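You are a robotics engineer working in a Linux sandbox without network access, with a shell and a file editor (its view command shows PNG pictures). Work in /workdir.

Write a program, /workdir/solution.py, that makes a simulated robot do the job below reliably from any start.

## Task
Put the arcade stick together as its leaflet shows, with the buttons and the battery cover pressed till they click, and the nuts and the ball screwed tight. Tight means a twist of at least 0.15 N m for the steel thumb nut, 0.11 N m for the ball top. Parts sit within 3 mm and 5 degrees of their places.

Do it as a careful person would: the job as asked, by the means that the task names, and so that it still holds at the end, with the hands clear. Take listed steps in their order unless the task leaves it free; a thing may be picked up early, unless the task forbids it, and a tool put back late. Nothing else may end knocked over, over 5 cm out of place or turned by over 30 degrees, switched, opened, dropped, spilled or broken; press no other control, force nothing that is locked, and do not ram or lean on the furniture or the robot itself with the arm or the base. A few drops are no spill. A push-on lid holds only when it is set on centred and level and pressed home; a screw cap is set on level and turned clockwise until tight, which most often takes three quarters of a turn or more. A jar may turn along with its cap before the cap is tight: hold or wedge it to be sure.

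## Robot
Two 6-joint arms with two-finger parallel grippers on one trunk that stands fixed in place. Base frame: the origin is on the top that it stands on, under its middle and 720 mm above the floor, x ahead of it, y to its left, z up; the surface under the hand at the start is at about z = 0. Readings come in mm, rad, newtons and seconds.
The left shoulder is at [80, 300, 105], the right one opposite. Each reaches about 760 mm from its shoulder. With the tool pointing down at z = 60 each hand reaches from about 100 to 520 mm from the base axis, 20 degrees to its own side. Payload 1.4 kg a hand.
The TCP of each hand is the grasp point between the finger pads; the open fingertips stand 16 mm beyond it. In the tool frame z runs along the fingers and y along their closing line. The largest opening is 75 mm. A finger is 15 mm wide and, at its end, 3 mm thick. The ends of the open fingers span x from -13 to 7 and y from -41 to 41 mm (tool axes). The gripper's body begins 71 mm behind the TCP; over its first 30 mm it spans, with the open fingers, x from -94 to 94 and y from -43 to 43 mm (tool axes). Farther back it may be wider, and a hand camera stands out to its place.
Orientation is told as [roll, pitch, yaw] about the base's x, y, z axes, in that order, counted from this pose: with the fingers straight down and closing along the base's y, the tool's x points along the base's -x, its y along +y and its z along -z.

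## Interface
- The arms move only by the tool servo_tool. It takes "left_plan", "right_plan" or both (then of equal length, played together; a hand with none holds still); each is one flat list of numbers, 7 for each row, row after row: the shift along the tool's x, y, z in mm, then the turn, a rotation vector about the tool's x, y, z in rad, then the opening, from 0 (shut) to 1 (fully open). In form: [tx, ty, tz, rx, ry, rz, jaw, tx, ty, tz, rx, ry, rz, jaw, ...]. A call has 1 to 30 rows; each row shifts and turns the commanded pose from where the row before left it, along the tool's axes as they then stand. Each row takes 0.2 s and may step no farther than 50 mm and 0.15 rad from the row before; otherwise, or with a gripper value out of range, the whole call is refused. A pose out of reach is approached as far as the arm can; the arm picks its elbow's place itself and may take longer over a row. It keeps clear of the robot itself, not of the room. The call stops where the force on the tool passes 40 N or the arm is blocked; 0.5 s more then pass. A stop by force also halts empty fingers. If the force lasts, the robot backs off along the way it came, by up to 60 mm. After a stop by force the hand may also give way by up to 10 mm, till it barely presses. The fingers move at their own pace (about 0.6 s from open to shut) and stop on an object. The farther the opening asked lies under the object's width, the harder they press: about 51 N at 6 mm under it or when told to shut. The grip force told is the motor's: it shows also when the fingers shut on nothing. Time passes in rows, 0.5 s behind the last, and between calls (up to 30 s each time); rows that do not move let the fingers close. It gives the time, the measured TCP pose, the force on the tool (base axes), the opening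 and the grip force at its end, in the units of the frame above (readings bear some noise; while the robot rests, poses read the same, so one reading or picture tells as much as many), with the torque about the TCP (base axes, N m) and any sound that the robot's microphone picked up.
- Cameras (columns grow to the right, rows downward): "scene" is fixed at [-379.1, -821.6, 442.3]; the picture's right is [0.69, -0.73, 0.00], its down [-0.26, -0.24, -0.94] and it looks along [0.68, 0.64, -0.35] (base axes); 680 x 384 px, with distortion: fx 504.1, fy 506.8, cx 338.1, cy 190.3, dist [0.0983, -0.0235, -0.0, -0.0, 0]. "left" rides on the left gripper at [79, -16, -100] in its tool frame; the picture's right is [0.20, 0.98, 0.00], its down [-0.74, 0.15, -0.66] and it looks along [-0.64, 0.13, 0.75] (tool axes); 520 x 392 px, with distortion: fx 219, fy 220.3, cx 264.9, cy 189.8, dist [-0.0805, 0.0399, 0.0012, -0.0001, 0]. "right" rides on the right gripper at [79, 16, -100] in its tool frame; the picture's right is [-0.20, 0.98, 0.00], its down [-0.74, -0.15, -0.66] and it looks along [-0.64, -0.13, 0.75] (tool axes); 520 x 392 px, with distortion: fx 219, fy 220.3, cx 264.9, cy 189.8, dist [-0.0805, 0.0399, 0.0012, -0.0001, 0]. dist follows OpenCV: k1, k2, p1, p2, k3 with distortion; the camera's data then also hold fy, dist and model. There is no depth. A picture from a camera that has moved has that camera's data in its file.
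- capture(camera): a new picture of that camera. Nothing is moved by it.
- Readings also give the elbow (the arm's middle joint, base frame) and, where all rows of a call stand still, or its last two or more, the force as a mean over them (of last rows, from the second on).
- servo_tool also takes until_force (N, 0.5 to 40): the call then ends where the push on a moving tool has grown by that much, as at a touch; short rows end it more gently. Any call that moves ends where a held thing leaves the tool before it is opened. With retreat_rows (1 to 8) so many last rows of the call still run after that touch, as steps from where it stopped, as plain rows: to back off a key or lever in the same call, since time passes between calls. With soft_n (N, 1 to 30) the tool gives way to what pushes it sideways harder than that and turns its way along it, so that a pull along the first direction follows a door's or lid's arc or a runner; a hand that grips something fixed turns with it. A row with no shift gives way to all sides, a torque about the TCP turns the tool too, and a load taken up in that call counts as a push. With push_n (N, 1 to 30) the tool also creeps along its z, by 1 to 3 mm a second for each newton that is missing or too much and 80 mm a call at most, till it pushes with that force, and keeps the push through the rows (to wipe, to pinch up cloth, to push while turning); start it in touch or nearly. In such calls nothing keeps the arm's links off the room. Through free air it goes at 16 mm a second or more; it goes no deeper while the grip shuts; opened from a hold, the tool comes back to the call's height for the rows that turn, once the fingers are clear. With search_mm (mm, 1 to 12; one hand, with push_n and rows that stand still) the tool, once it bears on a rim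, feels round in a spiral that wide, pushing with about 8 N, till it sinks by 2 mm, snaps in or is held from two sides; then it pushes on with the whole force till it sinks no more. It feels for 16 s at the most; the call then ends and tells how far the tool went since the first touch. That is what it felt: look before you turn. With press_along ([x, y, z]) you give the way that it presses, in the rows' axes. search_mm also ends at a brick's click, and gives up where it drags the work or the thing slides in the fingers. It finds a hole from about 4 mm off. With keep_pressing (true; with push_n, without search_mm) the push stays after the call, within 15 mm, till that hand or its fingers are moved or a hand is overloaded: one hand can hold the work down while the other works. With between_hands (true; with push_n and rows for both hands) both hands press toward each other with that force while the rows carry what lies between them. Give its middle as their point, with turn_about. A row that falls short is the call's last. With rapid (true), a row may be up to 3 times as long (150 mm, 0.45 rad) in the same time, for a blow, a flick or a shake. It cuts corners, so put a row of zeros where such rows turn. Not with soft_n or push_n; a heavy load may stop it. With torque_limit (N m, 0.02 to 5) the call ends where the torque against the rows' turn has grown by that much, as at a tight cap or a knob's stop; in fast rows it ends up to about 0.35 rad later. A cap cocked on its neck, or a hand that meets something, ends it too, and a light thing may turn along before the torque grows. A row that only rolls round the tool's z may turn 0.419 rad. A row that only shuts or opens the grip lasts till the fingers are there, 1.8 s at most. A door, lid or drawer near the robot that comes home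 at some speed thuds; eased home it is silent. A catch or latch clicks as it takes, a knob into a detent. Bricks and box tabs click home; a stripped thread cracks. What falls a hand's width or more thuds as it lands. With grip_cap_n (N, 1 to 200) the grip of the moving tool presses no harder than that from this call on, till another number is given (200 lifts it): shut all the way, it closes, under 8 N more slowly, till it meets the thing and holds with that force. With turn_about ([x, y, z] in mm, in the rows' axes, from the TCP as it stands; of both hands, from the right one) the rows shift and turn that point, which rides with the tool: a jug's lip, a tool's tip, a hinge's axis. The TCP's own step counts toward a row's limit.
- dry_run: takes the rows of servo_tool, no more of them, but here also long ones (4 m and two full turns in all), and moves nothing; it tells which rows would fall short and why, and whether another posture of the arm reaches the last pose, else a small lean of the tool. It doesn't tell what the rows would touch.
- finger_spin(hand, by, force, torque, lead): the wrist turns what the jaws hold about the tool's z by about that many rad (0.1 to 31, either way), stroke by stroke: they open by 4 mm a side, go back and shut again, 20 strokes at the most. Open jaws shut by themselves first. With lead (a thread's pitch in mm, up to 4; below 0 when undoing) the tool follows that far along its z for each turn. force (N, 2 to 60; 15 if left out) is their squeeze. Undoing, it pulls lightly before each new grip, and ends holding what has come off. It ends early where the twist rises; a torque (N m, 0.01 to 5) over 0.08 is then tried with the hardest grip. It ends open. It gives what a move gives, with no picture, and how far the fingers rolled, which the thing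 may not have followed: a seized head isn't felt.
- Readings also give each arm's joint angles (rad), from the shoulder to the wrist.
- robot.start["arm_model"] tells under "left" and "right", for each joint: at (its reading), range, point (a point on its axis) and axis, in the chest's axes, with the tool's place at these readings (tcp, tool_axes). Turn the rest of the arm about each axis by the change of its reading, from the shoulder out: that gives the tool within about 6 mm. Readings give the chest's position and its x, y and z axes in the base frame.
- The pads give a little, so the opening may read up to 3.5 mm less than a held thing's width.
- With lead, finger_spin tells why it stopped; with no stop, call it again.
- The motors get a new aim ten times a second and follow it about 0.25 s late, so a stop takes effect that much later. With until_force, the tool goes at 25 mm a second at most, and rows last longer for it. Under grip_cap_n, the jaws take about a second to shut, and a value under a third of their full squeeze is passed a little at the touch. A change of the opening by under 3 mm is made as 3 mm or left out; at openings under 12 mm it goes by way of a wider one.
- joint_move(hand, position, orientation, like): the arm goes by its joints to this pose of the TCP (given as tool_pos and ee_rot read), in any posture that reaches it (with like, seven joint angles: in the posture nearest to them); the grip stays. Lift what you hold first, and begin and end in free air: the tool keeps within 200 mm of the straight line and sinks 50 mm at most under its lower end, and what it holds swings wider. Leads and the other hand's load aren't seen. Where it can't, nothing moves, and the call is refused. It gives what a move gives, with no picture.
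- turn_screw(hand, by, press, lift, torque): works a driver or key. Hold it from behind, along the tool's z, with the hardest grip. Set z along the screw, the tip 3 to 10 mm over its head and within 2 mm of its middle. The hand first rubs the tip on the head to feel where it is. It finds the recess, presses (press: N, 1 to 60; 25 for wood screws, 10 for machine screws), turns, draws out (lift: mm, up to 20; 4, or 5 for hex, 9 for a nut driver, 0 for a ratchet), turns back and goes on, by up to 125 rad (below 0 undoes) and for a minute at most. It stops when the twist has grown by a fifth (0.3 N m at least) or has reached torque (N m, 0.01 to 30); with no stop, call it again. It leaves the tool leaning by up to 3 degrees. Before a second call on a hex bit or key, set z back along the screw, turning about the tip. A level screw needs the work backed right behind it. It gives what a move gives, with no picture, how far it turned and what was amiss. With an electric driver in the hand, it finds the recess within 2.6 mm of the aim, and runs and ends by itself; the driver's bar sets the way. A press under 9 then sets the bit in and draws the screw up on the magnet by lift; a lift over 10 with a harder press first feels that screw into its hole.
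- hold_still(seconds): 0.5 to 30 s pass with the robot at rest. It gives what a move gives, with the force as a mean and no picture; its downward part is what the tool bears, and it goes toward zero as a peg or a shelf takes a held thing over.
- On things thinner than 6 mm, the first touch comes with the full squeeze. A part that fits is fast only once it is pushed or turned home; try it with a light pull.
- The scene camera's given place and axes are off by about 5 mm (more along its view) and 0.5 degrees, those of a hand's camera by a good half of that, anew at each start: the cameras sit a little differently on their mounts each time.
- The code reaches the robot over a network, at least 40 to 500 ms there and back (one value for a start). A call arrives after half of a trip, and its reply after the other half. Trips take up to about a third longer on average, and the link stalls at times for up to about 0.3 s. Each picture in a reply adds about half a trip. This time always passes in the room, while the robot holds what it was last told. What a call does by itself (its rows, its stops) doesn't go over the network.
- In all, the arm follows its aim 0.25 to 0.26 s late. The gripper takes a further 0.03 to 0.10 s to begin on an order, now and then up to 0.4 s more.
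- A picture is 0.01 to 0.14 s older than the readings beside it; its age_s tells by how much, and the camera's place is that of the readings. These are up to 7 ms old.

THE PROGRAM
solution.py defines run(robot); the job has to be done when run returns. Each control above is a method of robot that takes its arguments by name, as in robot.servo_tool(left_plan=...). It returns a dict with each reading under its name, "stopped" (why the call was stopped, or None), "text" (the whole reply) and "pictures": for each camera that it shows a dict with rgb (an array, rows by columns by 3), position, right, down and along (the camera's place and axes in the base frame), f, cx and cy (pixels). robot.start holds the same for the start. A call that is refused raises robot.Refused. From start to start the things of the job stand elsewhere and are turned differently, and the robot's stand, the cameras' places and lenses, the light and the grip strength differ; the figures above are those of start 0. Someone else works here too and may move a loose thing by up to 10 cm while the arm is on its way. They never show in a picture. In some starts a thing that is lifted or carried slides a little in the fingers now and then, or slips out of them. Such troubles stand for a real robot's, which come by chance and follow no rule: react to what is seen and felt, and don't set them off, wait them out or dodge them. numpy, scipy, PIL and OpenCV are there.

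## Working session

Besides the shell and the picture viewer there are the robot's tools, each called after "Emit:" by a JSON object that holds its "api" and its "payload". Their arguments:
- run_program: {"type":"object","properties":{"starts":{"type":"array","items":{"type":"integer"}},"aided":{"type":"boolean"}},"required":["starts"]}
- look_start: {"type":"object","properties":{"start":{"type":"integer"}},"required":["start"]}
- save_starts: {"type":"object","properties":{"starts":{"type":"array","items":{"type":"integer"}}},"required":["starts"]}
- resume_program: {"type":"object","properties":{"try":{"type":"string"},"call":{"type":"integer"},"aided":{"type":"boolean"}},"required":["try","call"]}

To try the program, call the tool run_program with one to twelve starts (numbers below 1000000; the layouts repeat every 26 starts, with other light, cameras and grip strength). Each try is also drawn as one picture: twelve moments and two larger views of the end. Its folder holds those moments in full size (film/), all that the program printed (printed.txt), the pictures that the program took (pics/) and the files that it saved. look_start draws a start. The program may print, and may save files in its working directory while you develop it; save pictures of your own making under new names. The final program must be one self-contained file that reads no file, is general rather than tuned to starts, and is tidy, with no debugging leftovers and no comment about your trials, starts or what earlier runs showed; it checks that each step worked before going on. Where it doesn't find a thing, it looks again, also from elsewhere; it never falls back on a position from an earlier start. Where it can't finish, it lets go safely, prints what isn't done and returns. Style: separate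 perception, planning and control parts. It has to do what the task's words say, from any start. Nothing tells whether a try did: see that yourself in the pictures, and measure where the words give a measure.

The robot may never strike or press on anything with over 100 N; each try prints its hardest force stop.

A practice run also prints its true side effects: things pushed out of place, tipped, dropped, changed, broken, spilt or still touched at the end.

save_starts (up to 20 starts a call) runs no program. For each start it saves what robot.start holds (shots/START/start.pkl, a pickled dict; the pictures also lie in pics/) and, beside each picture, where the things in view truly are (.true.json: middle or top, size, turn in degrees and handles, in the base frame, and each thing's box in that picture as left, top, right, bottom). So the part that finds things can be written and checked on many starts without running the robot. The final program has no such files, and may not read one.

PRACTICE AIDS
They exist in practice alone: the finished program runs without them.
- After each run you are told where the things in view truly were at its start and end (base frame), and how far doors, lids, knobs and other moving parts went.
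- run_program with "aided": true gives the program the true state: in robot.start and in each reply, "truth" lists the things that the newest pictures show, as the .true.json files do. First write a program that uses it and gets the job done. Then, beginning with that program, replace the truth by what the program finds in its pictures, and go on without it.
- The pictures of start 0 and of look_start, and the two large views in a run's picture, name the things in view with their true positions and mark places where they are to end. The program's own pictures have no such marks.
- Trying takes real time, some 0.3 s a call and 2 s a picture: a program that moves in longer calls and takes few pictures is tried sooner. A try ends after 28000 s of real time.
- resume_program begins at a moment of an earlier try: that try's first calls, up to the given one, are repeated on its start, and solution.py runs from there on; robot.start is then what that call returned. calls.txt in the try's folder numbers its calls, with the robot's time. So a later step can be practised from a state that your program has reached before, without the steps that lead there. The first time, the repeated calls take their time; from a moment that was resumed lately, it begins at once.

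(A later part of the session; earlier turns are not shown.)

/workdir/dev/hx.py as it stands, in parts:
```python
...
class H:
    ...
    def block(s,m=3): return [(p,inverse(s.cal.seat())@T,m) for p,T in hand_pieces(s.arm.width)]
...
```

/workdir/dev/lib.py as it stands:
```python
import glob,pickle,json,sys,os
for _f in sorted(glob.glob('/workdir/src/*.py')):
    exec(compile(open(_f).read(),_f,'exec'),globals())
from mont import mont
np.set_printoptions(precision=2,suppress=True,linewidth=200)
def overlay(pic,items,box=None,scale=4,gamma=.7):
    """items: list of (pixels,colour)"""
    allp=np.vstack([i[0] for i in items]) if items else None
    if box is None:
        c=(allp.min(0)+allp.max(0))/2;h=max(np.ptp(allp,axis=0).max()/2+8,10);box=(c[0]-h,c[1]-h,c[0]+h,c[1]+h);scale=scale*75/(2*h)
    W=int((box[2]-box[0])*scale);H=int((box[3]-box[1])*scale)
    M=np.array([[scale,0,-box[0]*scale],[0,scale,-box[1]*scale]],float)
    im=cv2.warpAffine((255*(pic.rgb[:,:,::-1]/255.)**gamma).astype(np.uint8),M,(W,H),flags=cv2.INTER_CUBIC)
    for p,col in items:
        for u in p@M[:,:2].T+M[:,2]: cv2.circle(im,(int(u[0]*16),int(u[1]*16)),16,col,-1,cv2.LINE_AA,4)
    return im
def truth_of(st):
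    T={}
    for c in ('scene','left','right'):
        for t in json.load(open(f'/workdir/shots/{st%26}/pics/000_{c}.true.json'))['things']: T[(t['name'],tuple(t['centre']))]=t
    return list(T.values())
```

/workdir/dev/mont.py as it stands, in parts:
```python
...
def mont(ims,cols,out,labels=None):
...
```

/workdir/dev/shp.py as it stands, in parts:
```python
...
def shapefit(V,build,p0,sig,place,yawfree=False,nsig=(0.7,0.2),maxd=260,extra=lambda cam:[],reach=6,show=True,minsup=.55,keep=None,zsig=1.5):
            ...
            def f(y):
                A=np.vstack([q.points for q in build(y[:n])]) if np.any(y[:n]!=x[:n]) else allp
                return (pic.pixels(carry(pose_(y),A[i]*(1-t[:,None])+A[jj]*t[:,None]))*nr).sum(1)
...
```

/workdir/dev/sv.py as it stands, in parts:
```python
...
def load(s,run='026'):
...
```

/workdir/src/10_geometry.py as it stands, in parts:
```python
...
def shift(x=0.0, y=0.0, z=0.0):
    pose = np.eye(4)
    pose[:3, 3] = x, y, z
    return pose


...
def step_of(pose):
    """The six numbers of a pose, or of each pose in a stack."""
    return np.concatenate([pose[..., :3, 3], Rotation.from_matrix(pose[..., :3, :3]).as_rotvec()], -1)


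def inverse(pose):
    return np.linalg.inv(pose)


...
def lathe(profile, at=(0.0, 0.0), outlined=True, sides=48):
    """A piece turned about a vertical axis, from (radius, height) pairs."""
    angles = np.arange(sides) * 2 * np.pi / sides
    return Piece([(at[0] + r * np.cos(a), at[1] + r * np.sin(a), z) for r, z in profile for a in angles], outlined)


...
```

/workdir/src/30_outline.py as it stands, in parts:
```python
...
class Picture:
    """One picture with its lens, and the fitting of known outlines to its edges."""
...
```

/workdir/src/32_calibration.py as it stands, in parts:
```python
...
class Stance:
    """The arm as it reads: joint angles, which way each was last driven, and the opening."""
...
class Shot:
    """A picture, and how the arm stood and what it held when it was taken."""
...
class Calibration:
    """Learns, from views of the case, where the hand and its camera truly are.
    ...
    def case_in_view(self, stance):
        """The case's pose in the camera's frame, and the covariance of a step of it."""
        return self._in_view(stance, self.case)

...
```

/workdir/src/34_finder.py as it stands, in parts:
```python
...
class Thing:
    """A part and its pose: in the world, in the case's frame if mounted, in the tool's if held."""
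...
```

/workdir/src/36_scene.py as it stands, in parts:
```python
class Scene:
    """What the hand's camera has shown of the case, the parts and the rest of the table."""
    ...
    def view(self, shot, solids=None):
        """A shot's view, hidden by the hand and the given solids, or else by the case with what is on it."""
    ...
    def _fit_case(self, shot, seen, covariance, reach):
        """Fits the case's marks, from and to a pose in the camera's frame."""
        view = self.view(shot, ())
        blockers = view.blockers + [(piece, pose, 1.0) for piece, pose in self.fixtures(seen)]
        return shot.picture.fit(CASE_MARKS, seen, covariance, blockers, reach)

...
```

```bash
cd /workdir; cat dev/hx.py dev/mont.py; ls runs | tail -30; ls runs/024_start3; cat runs/024_start3/printed.txt | tail -40
```

```text
"""experiment harness"""
from lib import *
from ba0 import rings
MARKS=CASE_MARKS
def hand(x,y,z,yaw=0,tilt=0): return upright(x,y,z,yaw*DEG)@turn(1,-tilt*DEG)@FINGERS_DOWN
def radial(x,y): return np.arctan2(y+300,x-60)/DEG
class H:
    def __init__(s,robot,state=None):
        s.robot=robot;r=robot.start;s.log=[];s.n=0
        if state:
            d=pickle.load(open(state,'rb'));s.cal=Calibration(None);s.cal.__dict__=d['cal'];s.arm=Arm(robot,s.cal)
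            s.arm.dead_band=d['db'];s.arm.aim,s.arm.bias,s.arm.opening,s.M,s.truth=d['aim'],d['bias'],d['opening'],d['M'],d['truth'];s.extra=d.get('extra')
        else:
            s.cal=Calibration(inverse(read_tool(r))@read_camera(r['pictures']['right']));s.arm=Arm(robot,s.cal);s.truth=r.get('truth')
    def checkpoint(s,name,extra=None):
        pickle.dump(dict(db=s.arm.dead_band,cal=s.cal.__dict__,aim=s.arm.aim,bias=s.arm.bias,opening=s.arm.opening,M=s.M,truth=s.truth,extra=extra),open(name+'.pkl','wb'));print('checkpoint',name,'clock',s.arm.reply['clock'])
    def go(s,*T,**k):
        q=[s.cal.joints(t) for t in T]
        for a,t in zip(q,T):
            if joint_room(a)<0: raise Exception(f'unreachable {t[:3,3]} {a}')
        st=s.arm.move(q,**k)
        if st: print('STOP',st)
        return st
    def line(s,T,step=10,**k):
        A=s.arm.tool;d=step_of(inverse(A)@T);n=int(max(np.linalg.norm(d[:3])/step,np.linalg.norm(d[3:])/.1))+1
        return s.go(*[A@nudge(d*(i+1)/n) for i in range(n)],**k)
    def block(s,m=3): return [(p,inverse(s.cal.seat())@T,m) for p,T in hand_pieces(s.arm.width)]
    def snap(s,tag=''):
        c=s.robot.capture(camera='right');d=c['pictures']['right'];s.pic=Picture(d);s.truth_now=c.get('truth')
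        s.log.append(dict(tag=tag,data=d,stance=s.arm.stance.__dict__,cam=s.cal.camera(s.arm.stance),seat=s.cal.seat(),truth=c.get('truth'),case=s.cal.case() if s.cal.knows_case else None));return s.pic
    def save(s): pickle.dump(s.log,open('log2.pkl','wb'))
    def see_case(s,marks=MARKS,extra=()):
        pic,cal,st=s.pic,s.cal,s.arm.stance
        if len(cal.views)<3:
            r=rings(pic.rgb)
            if len(r)<4: return
            O=np.array([[*RINGS[n],0.] for n in r]);U=np.array(list(r.values()));cam=cal.camera(st)
            ry=pic.rays(U)@cam[:3,:3].T;W=cam[:3,3]+ry*((46-cam[2,3])/ry[:,2])[:,None]
            a=O[:,0]+1j*O[:,1];b=W[:,0]+1j*W[:,1];yaw=np.angle(((b-b.mean())*np.conj(a-a.mean())).sum());c=b.mean()-a.mean()*np.exp(1j*yaw)
            if not cal.knows_case: cal.add_case_place(upright(c.real,c.imag,46,yaw))
            pose,cov=cal.case_in_view(st);p0=pose
            for it in range(5):
                f=lambda e:np.r_[(pic.pixels(carry(pose@nudge(e),O))-U).ravel(),np.linalg.cholesky(np.linalg.inv(cov)).T@step_of(inverse(p0)@pose@nudge(e))]
                pose=pose@nudge(-np.linalg.lstsq(jacobian(f,np.zeros(6)),f(np.zeros(6)),rcond=None)[0])
            reach=3
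        else: pose,cov=cal.case_in_view(st);reach=8
        fit=pic.fit(marks,pose,cov,s.block()+[(p,pose,1) for p in CASE_STUDS]+list(extra),reach)
        if fit.support>.5 and fit.seen>60: cal.add_view(st,fit)
        return fit
    def see_fingers(s):
        w=s.arm.width
        keep=lambda q:(np.abs(q[:,2]+16.3)>.2)&(q[:,2]>-50)&(q[:,0]>-32)&((w>10)|(np.abs(q[:,1])>1.2+np.maximum(0,-q[:,2]-5)*.12)&(q[:,0]>0))
        a=adjoint(np.eye(4));fit=s.pic.fit(finger(-1,w)+finger(1,w),inverse(s.cal.seat()),s.cal.covariance[15:21,15:21]+spread(.3,.1),(),6,keep)
        if fit.support>.5: s.cal.add_finger_view(fit)
        return fit
    def startup(s):
        p=s.arm.tool[:3,3]
        s.go(hand(p[0],p[1],p[2]+60,0,10),hand(280,-350,180,0,10))
        for k,(x,y,z,yaw,tilt,w) in enumerate([(230,-230,165,20,0,75),(270,-300,160,70,0,0),(260,-100,150,-40,0,75),(290,-190,125,0,0,0),(250,-200,130,0,25,75),(330,-200,120,100,0,40),(330,-200,120,-80,0,75),(260,-180,110,20,15,0)]):
            s.go(hand(x,y,z,yaw,tilt),opening=w);s.snap('survey');f=s.see_case();g=s.see_fingers()
        c=[t for t in s.truth if 'case' in t['name']][0]
        s.M=s.cal.case()@inverse(upright(*c['centre'][:2],46,c['yaw']*DEG))
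        v=s.cal.values;print('off',v[:6]/DEG,'seat',v[15:18],v[18:21]/DEG,'stand',v[21].round(2),v[22:24]/DEG,'case',v[-3:-1],(v[-1]/DEG).round(2),'views',len(s.cal.views),len(s.cal.finger_views))
    def true(s,name,k=0,truth=None):
        t=[t for t in (truth or s.truth) if name in t['name']][k];return s.M@upright(*t['centre'][:2],0,t['yaw']*DEG)
    def see(s,kind,pose,cov=None,reach=8,extra=()):
        cam=s.cal.camera(s.arm.stance)
        f=s.pic.fit(kind.pieces,inverse(cam)@pose,spread([3,3,.5],[.2,.2,2 if kind.period else .01]) if cov is None else cov,s.block(2)+list(extra),reach)
        return cam@f.pose,f
    def tell(s,tag=''):
        r=s.arm.reply;T=s.arm.tool;print(tag,'tcp',T[:3,3],'F',s.arm.force,'M',np.array(r['right_wrist_torque']),'w',r['right_width'],r['right_grasp_force'],'t',r['clock'],s.notes())
    def notes(s): return [l for l in s.arm.reply['text'].split('\n') if not re.match(r'(left_|right_|chest|clock|truth)',l)]
import re
def notes(s): return [l for l in s.arm.reply['text'].split('\n') if l and not re.match(r'(left_|right_|chest|clock|truth|right joints allow|left joints allow)',l)]
H.notes=notes
def pick(h,kind,P,yaw=None,tilt=0,over=14,level=None,cap=None,rel=False,up=40):
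    arm=h.arm;x,y=P[:2,3];z=(kind.grip_level if level is None else level)+P[2,3]
    def G(P,up):
        ya=radial(*P[:2,3]) if yaw is None else yaw+(yaw_of(P)/DEG if rel else 0)
        return shift(*P[:2,3],z+up)@hand(0,0,0,ya,tilt)@shift(z=-FINGER_TIP)
    top=kind.height-z+P[2,3]
    lift(h);h.go(hi(h,G(P,60)),hi(h,G(P,top+12),0),opening=min(75,kind.grip_width+over+10));h.snap('hover '+kind.name)
    Q,f=h.see(kind,P);print(kind.name,'seen',step_of(inverse(P)@Q)/[1,1,1,DEG,DEG,DEG],f.seen,'%.2f'%f.support)
    P=upright(Q[0,3],Q[1,3],P[2,3],yaw_of(Q))
    h.go(hi(h,G(P,max(top+2,8)),0),opening=min(75,kind.grip_width+over),pace=8);h.line(G(P,4),pace=8);h.go(G(P,0),pace=3);print('  err',step_of(inverse(G(P,0))@arm.tool)/[1,1,1,DEG,DEG,DEG])
    arm.grip(0,**({'grip_cap_n':cap} if cap else {}));h.snap('shut')
    Q,f=h.see(kind,P,spread([2,2,.2],[.2,.2,2 if kind.period else .01]),4);held=inverse(arm.tool)@Q;print('  shut',arm.width,arm.reply['right_grasp_force'],held[:3,3],f.seen,'%.2f'%f.support)
    h.log[-1]['held']=(kind.name,held)
    h.go(hi(h,shift(z=up/2)@arm.tool,0),hi(h,shift(z=up)@arm.tool,0));h.snap("lifted");inhand(h,kind,held)
    return held
def insert(h,kind,held,slot,entry,yaw=None,off=(0,0),pushes=(5,12),steps=None):
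    T=shift(*off,0)@target(held,slot,yaw);arm=h.arm
    lift(h,150);h.go(hi(h,T,150),shift(z=entry+18)@T)
    for z in (12,7): h.go(shift(z=entry+z)@T,pace=3)
    where(h,held,slot,'over');h.snap('over');inhand(h,kind,held)
    h.go(shift(z=entry+3)@T,pace=3);where(h,held,slot,'+3')
    for z in steps or np.linspace(entry-2,0,int(entry/5)+1):
        h.go(shift(z=z)@T,pace=3,touching=True);d=where(h,held,slot,'%.0f'%z)
        if d[2,3]-z>4.5: print('blocked');break
    for f in pushes:
        arm.move([arm.joints],push=f);d=where(h,held,slot,'push%d'%f)
        if 'snap' in arm.reply['text']: break
    h.snap('pressed')
    return T
def release(h,kind,up=35):
    h.arm.move([h.arm.joints],touching=True);h.arm.grip(kind.grip_width+10);h.line(shift(z=up)@h.arm.tool);truly(h,kind.name.split()[0] if 'button' in kind.name else kind.name)
def inhand(h,kind,held,sd=(1.5,1,1),rot=(1,1,1)):
    a=adjoint(inverse(held));f=h.pic.fit(kind.pieces,inverse(h.cal.seat())@held,a@spread(np.array(sd),np.array(rot))@a.T,h.block(1),5)
    n=h.cal.seat()@f.pose;print('  inhand',n[:3,3],'d',step_of(n@inverse(held))[3:]/DEG,n[:3,3]-held[:3,3],f.seen,'%.2f'%f.support);h.log[-1]['held']=(kind.name,n);return n
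def hi(h,T,z=140):
    for t in range(0,40,4):
        U=shift(T[0,3],T[1,3],max(z,T[2,3]))@turn(2,radial(*T[:2,3])*DEG)@turn(1,-t*DEG)@turn(2,-radial(*T[:2,3])*DEG)@shift(*-T[:3,3])@T
        if joint_room(h.cal.joints(U))>.03: return U
    raise Exception('hi')
def lift(h,z=140): h.go(hi(h,h.arm.tool,z))
def target(held,slot,yaw=None):
    """tool pose that puts held part at slot; yaw = hand yaw for round parts"""
    T=slot@inverse(held)
    if yaw is not None: T=slot@turn(2,yaw*DEG-yaw_of(T@FINGERS_DOWN))@inverse(held)
    return T
def where(h,held,slot,tag=''):
    d=inverse(slot)@h.arm.tool@held;print(tag,'part',d[:3,3],'tilt %.1f yaw %.1f'%(tilt_of(d)/DEG,yaw_of(d)/DEG),'F',h.arm.force,'w',h.arm.width,h.notes());return d
def truly(h,name):
    h.snap('truth');c=[t for t in h.truth_now if 'case' in t['name']]
    for t in h.truth_now:
        if name in t['name']: print('  TRUE',t['name'],carry(inverse(h.cal.case())@h.M,t['centre'])[:2],t['foot_top_z'],'tilt',t['tilt'],'yaw',t['yaw'],'case',c and c[0]['centre'])
def stroke(h,axis,z,a,b,width,cap,push=0,step=.13,**k):
    arm=h.arm
    G=lambda ya,dz=0:hand(axis[0],axis[1],z+FINGER_TIP+dz,ya)
    now=yaw_of(arm.tool@FINGERS_DOWN)/DEG
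    n=int(abs(a-now)*DEG/.13)+1
    arm.grip(width+8)
    h.go(*[G(y,1) for y in np.linspace(now,a,n+1)[1:]]);e0=step_of(inverse(G(a,1))@arm.tool)[:3]
    h.go(G(a),pace=3);e=step_of(inverse(G(a))@arm.tool)[:3]
    arm.grip(0,grip_cap_n=cap);w=arm.width,arm.reply['right_grasp_force']
    n=int(abs(a-b)*DEG/step)+1
    st=h.go(*[G(y,-push) for y in np.linspace(a,b,n+1)[1:]],touching=True,**k)
    r=arm.reply;h.snap('stroke');return f"e0 {e0} e {e} w {w} F {arm.force} Mz {r['right_wrist_torque'][2]} lag {1e3*(arm.aim-arm.bias-arm.joints)[5]:.0f} yaw {yaw_of(arm.tool@FINGERS_DOWN)/DEG:.0f} t {r['clock']} {h.notes()}"
def near(h,name,p):
    T=[t for t in h.truth_now if name in t['name']];T.sort(key=lambda t:np.linalg.norm(carry(h.M,t['centre'])[:2]-p[:2]))
    return T and (T[0]['foot_top_z'][0],T[0]['yaw'],T[0]['tilt'])
def ztell(h,held,slot): return (inverse(slot)@h.arm.tool@held)[:3,3]
def feel(h,held,slot,T,entry,radii=(1.5,2.5,3.5),sink=3,need=3.5,n=12):
    """descend; slide in circles if blocked"""
    for z in (entry+10,entry+6,entry+2,entry-2,entry-need-2): h.go(shift(z=z)@T,pace=3,touching=z<entry+3)
    d=ztell(h,held,slot);out=f'{d} F{h.arm.force[2]:.0f}'
    for r in radii:
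        if d[2]<entry-need: return True,out
        h.go(*[shift(r*np.cos(a),r*np.sin(a),d[2]-sink)@T for a in np.arange(n+1)*2*np.pi/n],touching=True)
        d=ztell(h,held,slot);out+=f' r{r}:{d} F{h.arm.force[2]:.0f}'
    return d[2]<entry-need,out
import sys,cv2,numpy as np,glob,os
def mont(ims,cols,out,labels=None):
    h=max(i.shape[0] for i in ims);w=max(i.shape[1] for i in ims)
    rows=(len(ims)+cols-1)//cols
    M=np.zeros((rows*h,cols*w,3),np.uint8)
    for k,i in enumerate(ims):
        i=i.copy()
        if labels: cv2.putText(i,str(labels[k]),(3,i.shape[0]-6),0,0.5,(0,255,255),1)
        M[k//cols*h:k//cols*h+i.shape[0],k%cols*w:k%cols*w+i.shape[1]]=i
    cv2.imwrite(out,M)
if __name__=='__main__':
    cols=int(sys.argv[1]);sc=float(sys.argv[2]);fs=sys.argv[3:]
    mont([cv2.resize(cv2.imread(f),None,fx=sc,fy=sc,interpolation=cv2.INTER_CUBIC if sc>1 else cv2.INTER_AREA) for f in fs],cols,'/workdir/tmp/m.png',[os.path.basename(f)[:-4] for f in fs])
011_start7
012_start13
012_start3
012_start8
013_start3
013_start8
014_start3
015_start3
016_start3
017_start3
018_start3
019_start3
020_start3
021_start3
022_start3
023_start3
024_start3
025_start3
026_start1
026_start10
026_start12
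026_start13
026_start14
026_start17
026_start2
026_start20
026_start23
026_start24
026_start25
026_start6
c4.pkl
calls.txt
film
film.png
log2.pkl
pics
printed.txt
solution.py
shaft sleeve seen [ 0.3  0.4 -0.1  0.1  0.1 -0. ] 62 0.94
  err [ 0.5 -1.6  0.7 -0.2  0.1  0.4]
  shut 16.8 17.1 [ 0.9 -0.1 26.2] 43 0.65
  inhand [ 0.7 -0.2 26.1] d [ 0.1 -1.4 -0. ] [-0.2 -0.  -0.1] 48 0.92
sleeve (2.5, 0) (True, '[-0.4  2.5 28.9] F0')
sleeve (0, 2.5) (True, '[-1.2  0.1 29.1] F1')
sleeve (-3.5, 0) (True, '[-0.9  0.7 29.4] F1')
sleeve (0, 0) (True, '[-0.2  1.  28.6] F1')
  TRUE shaft sleeve [-89.  -7.] [54.0, 87.0] tilt 0 yaw -78.0 case [272.0, -206.0, 32.0]
dust washer seen [-0.8  2.2 -0.5 -0.  -0.   0. ] 155 0.75
  err [ 0.9 -0.1  0.4 -0.   0.2  0.1]
  shut 25.5 28.0 [-0.5 -0.3 16.4] 120 0.80
  inhand [-0.8 -0.4 17.2] d [ 0.1  0.1 -0. ] [-0.3 -0.1  0.8] 129 0.86
washer (2.5, 0) (True, '[-0.6  2.7 26.3] F0')
washer (0, 2.5) (np.False_, '[-1.5 -0.2 32.3] F8 r1.5:[-2.4 -1.3 32.6] F-1 r2.5:[-2.5  0.6 32.6] F-1 r3.5:[-0.8  3.2 31.8] F-1')
washer (-2.5, 0) (np.False_, '[ 0.8 -2.7 32.2] F8 r1.5:[-1.4 -2.8 32.6] F0 r2.5:[-1.2 -2.7 32.8] F-0 r3.5:[-1.7  0.  32.2] F-1')
washer (0, -2.5) (np.False_, '[ 2.8 -0.8 32. ] F5 r1.5:[ 1.  -0.8 32.6] F-0 r2.5:[-0.3  2.4 31.7] F-2 r3.5:[ 0.3  3.5 30.5] F-1')
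washer (3.5, 0) (True, '[-1.2  2.4 27.2] F0')
washer (0, 0) (np.False_, '[-0.1  1.3 32. ] F5 r1.5:[-1.1  0.4 32.3] F-0 r2.5:[-1.6  3.2 30.7] F-1 r3.5:[-1.3  3.3 28.7] F-2')
washer (0, 0) (np.False_, '[ 0.7  1.1 32.3] F6 r1.5:[-0.2 -0.6 32.1] F-0 r2.5:[-0.3 -0.4 32.2] F-0 r3.5:[-1.7  2.6 31.5] F-1')
washer (0, 0) (np.False_, '[ 0.3 -0.5 32.2] F6 r1.5:[ 1.  -0.9 32.6] F-0 r2.5:[-0.7  1.8 32.7] F-1 r3.5:[-1.   2.  32.2] F-1')
  inhand [-0.6 -0.4 16.8] d [ 0.  -0.5  0. ] [-0.1 -0.   0.4] 128 0.69
 part [0.5 0.7 2.9] tilt 0.5 yaw 21.6 F [ 0.7 -0.3  1.2] w 25.2 []
  TRUE dust washer [-88.   -6.9] [54.0, 65.0] tilt 0 yaw -81.0 case [272.0, -206.0, 32.0]
checkpoint c4 clock 449.4
```

View /workdir/start0/pics/000_scene.png

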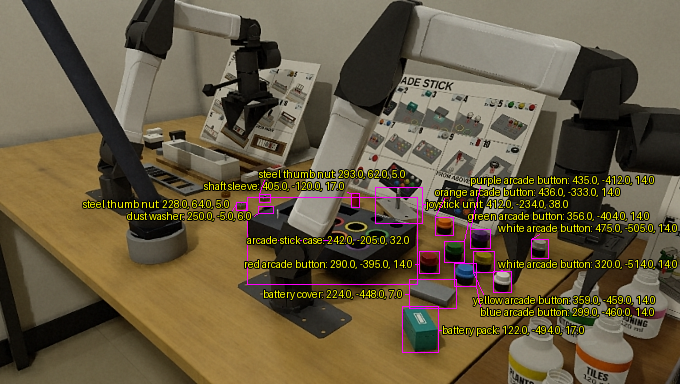

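```bash
cd /workdir; cat dev/shp.py; df -h . | tail -1; head -5 runs/024_start3/calls.txt; tail -3 runs/024_start3/calls.txt; ls runs/024_start3/pics | head; cd dev; OMP_NUM_THREADS=1 python -c "
from lib import *
for r in ('018','021','022','023','024','025'):
    try:
        L=pickle.load(open(f'/workdir/runs/{r}_start3/log2.pkl','rb'));print(r,[l['tag'] for l in L][:40])
    except Exception as e: print(r,e)
"
```

```text
from cal1 import *
def getcal(s=7):
    f=f'/workdir/tmp/cal_{s}.pkl'
    L=pickle.load(open(f'/workdir/runs/007_start{s}/log.pkl','rb'))
    if os.path.exists(f):
        cal=Calibration(None);cal.__dict__=pickle.load(open(f,'rb'))
    else:
        cal,_=calibrate(L);pickle.dump(cal.__dict__,open(f,'wb'))
    return cal
def views(cal,run,sel=None):
    L=pickle.load(open(f'/workdir/runs/{run}/log.pkl','rb'));V=[]
    for k,l in enumerate(L):
        if sel is not None and k not in sel: continue
        st=stance_of(l);pic=Picture(l[2]);V.append(dict(pic=pic,cam=cal.camera(st),block=handblock(cal,st),tag=f'{run[:3]}.{k}',st=st))
    return V
def shapefit(V,build,p0,sig,place,yawfree=False,nsig=(0.7,0.2),maxd=260,extra=lambda cam:[],reach=6,show=True,minsup=.55,keep=None,zsig=1.5):
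    p=np.array(p0,float);place=np.array(place,float);n=len(p)
    def P(pl): return upright(pl[0],pl[1],pl[2],pl[3])
    U=[]
    for v in V:
        pose=inverse(v['cam'])@P(place)
        if pose[2,3]<30 or np.linalg.norm(pose[:3,3])>maxd: continue
        f=v['pic'].fit(build(p),pose,spread([3,3,.5],[.1,.1,2 if yawfree else .01]),v['block']+extra(v['cam']),reach,keep)
        if f.seen>25 and f.support>minsup: U.append(dict(v,d=np.zeros(6),pose=f.pose,sup=f.support))
    print('views',[(u['tag'],round(u['sup'],2)) for u in U])
    for u in U: u['d']=step_of(inverse(P(place))@u['cam']@u['pose'])
    x=np.r_[p,place,np.concatenate([u['d'] for u in U])];x0=np.r_[p0,place,np.zeros(6*len(U))]
    S=np.r_[sig,5,5,zsig,.1 if yawfree else 1e-4,np.tile(np.r_[[nsig[0]]*3,[nsig[1]*DEG]*3],len(U))]
    from scipy.spatial import cKDTree
    for it,win in enumerate((3,2.5,2,1.5,1.5,1.5)):
        H=np.diag(S**-2.);g=-(x-x0)/S**2;rs=[]
        for k,u in enumerate(U):
            pic=u['pic'];idx=np.r_[np.arange(n+4),n+4+6*k+np.arange(6)]
            def pose_(y): return inverse(u['cam'])@P(y[n:n+4])@nudge(y[n+4:])
            y=x[idx];pcs=build(y[:n]);pose=pose_(y)
            pts,px,nr=pic.outline(pcs,pose,u['block']+extra(u['cam']),keep);u['px']=px
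            if len(pts)<8: continue
            off,con=pic._edge_offsets(px,nr,win);u['ed']=px+off[:,None]*nr
            allp=np.vstack([q.points for q in pcs]);dd,j=cKDTree(allp).query(pts,2)
            # owner corner pair: find best segment
            own=[]
            for a in pts:
                v=allp-a;dist=np.linalg.norm(v,axis=1);i=dist.argmin()
                if dist[i]<.02: own.append((i,i,0));continue
                c=(v@v[i])/dist/dist[i];jj=(c+1e-7*dist).argmin();own.append((i,jj,dist[i]/(dist[i]+dist[jj])))
            i,jj,t=map(np.array,zip(*own))
            def f(y):
                A=np.vstack([q.points for q in build(y[:n])]) if np.any(y[:n]!=x[:n]) else allp
                return (pic.pixels(carry(pose_(y),A[i]*(1-t[:,None])+A[jj]*t[:,None]))*nr).sum(1)
            J=jacobian(f,y,1e-4);w=np.clip((con-2)/8,0,1)/(1+(off/(win/3))**2)/.6**2
            H[np.ix_(idx,idx)]+=J.T@(w[:,None]*J);g[idx]+=J.T@(w*off);rs.append(off)
        x=x+np.linalg.solve(H,g)
    print('p',x[:n],'\nsd',np.sqrt(np.diag(np.linalg.inv(H)))[:n],'place',x[n:n+3],x[n+3]/DEG,'med',np.median(np.abs(np.concatenate(rs))).round(2))
    U.sort(key=lambda u:-np.ptp(u['px'],axis=0).max() if len(u['px']) else 0)
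    return x[:n],[overlay(u['pic'],[(u['px'],(0,255,0))]) for u in U[:5] if len(u['px'])]
if __name__=='__main__':
    for t in truth_of(7): print(t['name'],t['centre'],t['size'],t.get('yaw'))
    cal=getcal();show(cal)
/dev/vda        252G  2.6G   79G   4% /
1 2.2 s servo_tool
2 3.7 s servo_tool
3 3.8 s capture
4 6.3 s servo_tool
5 6.5 s capture
266 447.6 s servo_tool
267 449.4 s servo_tool
268 449.6 s capture
176_right.json
176_right.png
182_right.json
182_right.png
188_right.json
188_right.png
190_right.json
190_right.png
223_right.json
223_right.png
018 ['survey', 'survey', 'survey', 'survey', 'survey', 'survey', 'survey', 'survey', 'hover joystick unit', 'shut', 'lifted', 'over', 'pressed', 'truth', 'hover thumb nut', 'shut', 'lifted', 'over', 'pressed']
021 ['stroke', 'stroke', 'stroke', 'stroke', 'stroke', 'stroke', 'stroke', 'stroke', 'stroke', 'stroke', 'stroke', 'stroke', 't', 't', 't', 't', 't', 't', 't', 't', 't', 't', 't', 't', 't', 't', 't', 't', 't', 't', 't', 't', 't', 't', 't', 't', 't', 't', 't', 't']
022 []
023 ['ball', 'hover shaft sleeve', 'shut', 'lifted', 'over', 'pressed', 'truth', 'hover dust washer', 'shut', 'lifted', 'over', 'pressed', 'truth', 'hover ball top']
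024 ['hover shaft sleeve', 'shut', 'lifted', 'truth', 'hover dust washer', 'shut', 'lifted', 'w', 'truth']
025 ['hover ball top', 'shut', 'lifted', 'ball', 'truth', 'stroke', 'stroke', 'stroke', 'stroke', 'stroke', 'stroke', 'stroke', 'stroke', 'stroke', 'stroke', 'stroke', 'stroke', 'stroke', 'stroke', 'stroke', 'stroke']
```

```bash
cd /workdir/dev; cat > t12.py <<'E'
from lib import *
ims=[]
for r,tags in (('018',('hover joystick unit','truth','over')),('024',('truth','w')),('025',('lifted','ball'))):
    L=pickle.load(open(f'/workdir/runs/{r}_start3/log2.pkl','rb'))
    for l in L:
        if l['tag'] in tags:
            im=(255*(l['data']['rgb'][40:300,110:420,::-1]/255.)**.7).astype(np.uint8);ims.append(cv2.resize(im,None,fx=1.6,fy=1.6,interpolation=cv2.INTER_CUBIC))
mont(ims[:9],3,'/workdir/tmp/m.png')
E
OMP_NUM_THREADS=1 python t12.py; cat ../runs/025_start3/printed.txt | head -20
```

```text
ball top seen [-1.4  1.6 -0.5 -0.  -0.  -0. ] 60 0.98
  err [-1.6 -2.7 -3.4  0.  -0.1  0.3]
  shut 32.8 58.8 [ 5.1  0.3 21.9] 49 0.69
  inhand [ 3.8 -0.  23.4] d [0.  0.  0.1] [-1.3 -0.4  1.5] 52 0.96
10 part [-1.4 -2.  10.6] tilt 0.1 yaw 98.4 F [ 0.  -0.7  0.9] w 32.8 []
6 part [-0.2 -1.7  6.5] tilt 0.1 yaw 98.4 F [1.4 1.6 0.3] w 32.8 []
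2 part [-1.  -1.4  3.3] tilt 0.1 yaw 98.3 F [0.3 0.6 0. ] w 32.8 []
-2 part [-1.5 -1.6  1.1] tilt 0.2 yaw 98.3 F [0.7 1.9 5.7] w 32.8 []
-6 part [-1.1 -0.8  0.8] tilt 0.2 yaw 98.2 F [-0.1  1.2  8.1] w 32.8 []
  inhand [ 4.3  0.1 23. ] d [ 0.   0.1 -0. ] [-0.8 -0.2  1.1] 53 0.96
push part [-1.5 -1.4  1.1] tilt 0.3 yaw 98.2 F [0.7 0.4 4.4] w 32.8 []
checkpoint c5 clock 472.0
0 []  w (0.0, 44.8) F [1.8 0.8 0.5] Mz 0.05 lag 7 yaw -60 t 487.2 []
1 []  w (0.0, 16.9) F [0.9 1.9 1.1] Mz 0.03 lag 8 yaw -60 t 504.6 []
2 []  w (0.0, 0.0) F [2.5 1.8 1.4] Mz 0.03 lag 5 yaw -60 t 522.1 []
3 []  w (0.0, 0.5) F [1.7 0.8 1.7] Mz 0.03 lag 5 yaw -60 t 539.6 []
4 []  w (0.0, 18.5) F [ 0.2 -0.8  0.2] Mz -0.01 lag 5 yaw -60 t 557.5 []
5 []  w (0.0, 45.4) F [2.2 1.9 1.7] Mz 0.05 lag 8 yaw -60 t 575.0 []
6 []  w (0.0, 3.2) F [1.3 1.3 1.6] Mz 0.01 lag 9 yaw -60 t 592.6 []
7 []  w (0.0, 17.9) F [1.5 1.6 0.6] Mz 0.03 lag 6 yaw -60 t 609.9 []
```

View /workdir/tmp/m.png

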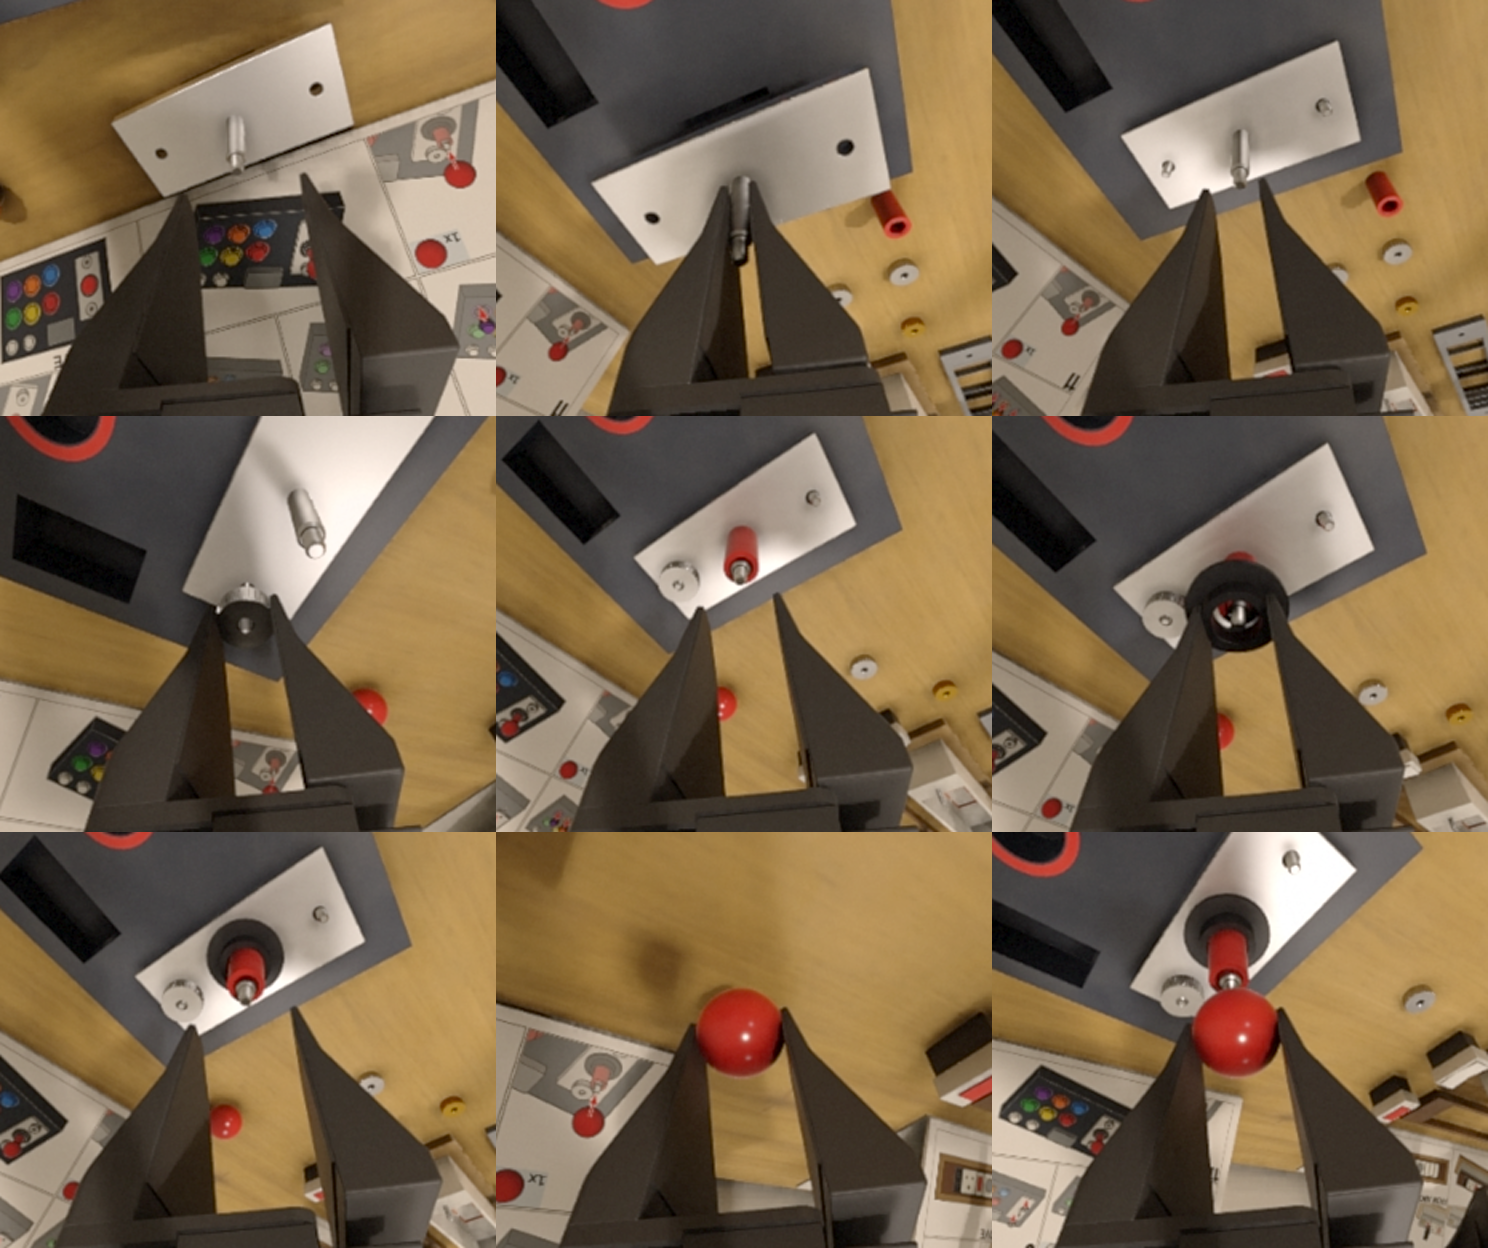

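```bash
cd /workdir/dev; cat > t13.py <<'E'
from shp import *
from hx import *
d=pickle.load(open('/workdir/runs/021_start3/c3.pkl','rb'));cal=Calibration(None);cal.__dict__=d['cal'];sc=Scene(cal)
sc.mounted=[Thing(JOYSTICK,shift(*WELL,-22))]
V=[]
for r,sel in (('018',lambda k,t:t=='truth' or (t in('over',) and k>14)),('023',lambda k,t:k==0),('021',lambda k,t:k in(0,3,6))):
    L=pickle.load(open(f'/workdir/runs/{r}_start3/log2.pkl','rb'))
    for k,l in enumerate(L):
        if sel(k,l['tag']):
            sh=Shot(Picture(l['data']),Stance(**l['stance']));e,cov=cal.case_in_view(sh.stance);f=sc._fit_case(sh,e,cov,6.)
            print(r,k,l['tag'],f.seen,f.support,step_of(inverse(e)@f.pose))
            v=sc.view(sh,());V.append(dict(pic=sh.picture,cam=inverse(f.pose),block=v.blockers,tag=f'{r}.{k}'))
def build(p):
    return [block(p[0],p[1],(22,p[2])),block(p[0],p[1],(p[2],)),lathe([(p[3],p[2]),(p[3],p[4])],sides=16),lathe([(p[5],p[4]),(p[5],p[6])],sides=16)]
p,ims=shapefit(V,build,[26,58,29,4.5,65.5,2.9,76],[1,1,2,.5,2,.5,1],[-88,-8,-22,0],True,nsig=(.2,.05),zsig=.01)
mont(ims,3,'/workdir/tmp/m.png')
E
OMP_NUM_THREADS=1 python t13.py 2>&1 | tail -12
```

```text
Traceback (most recent call last):
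  File "/workdir/dev/t13.py", line 1, in <module>
    from shp import *
  File "/workdir/dev/shp.py", line 1, in <module>
    from cal1 import *
  File "/workdir/dev/cal1.py", line 8, in <module>
    MARKS=sum(CASE_MARKS.values(),[])
              ^^^^^^^^^^^^^^^^^
AttributeError: 'list' object has no attribute 'values'
```

```bash
cd /workdir/dev; sed -i '1s/.*/from lib import */' shp.py; OMP_NUM_THREADS=1 python t13.py 2>&1 | tail -12
```

```text
018 13 truth 233 0.9055793991416309 [ 0.41  0.84  0.03  0.   -0.   -0.  ]
018 17 over 383 0.7754569190600522 [-0.26  0.34 -0.57 -0.    0.    0.  ]
023 0 ball 500 0.996 [-0.73  0.22 -0.6   0.    0.    0.  ]
021 0 stroke 506 0.9980237154150198 [-0.65  0.29 -0.24  0.   -0.   -0.  ]
021 3 stroke 507 0.9940828402366864 [ 0.12  0.43 -0.05  0.   -0.   -0.  ]
021 6 stroke 505 0.996039603960396 [-0.86 -0.26 -0.32 -0.   -0.    0.  ]
views [('018.13', np.float64(0.85)), ('018.17', np.float64(0.86)), ('023.0', np.float64(0.87)), ('021.0', np.float64(0.88)), ('021.3', np.float64(0.87)), ('021.6', np.float64(0.87))]
p [25.89 58.02 29.63  4.52 66.82  3.06 74.79] 
sd [0.03 0.05 0.1  0.02 0.16 0.05 0.15] place [-88.27  -7.28 -22.  ] 0.11778829100721007 med 0.15
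```

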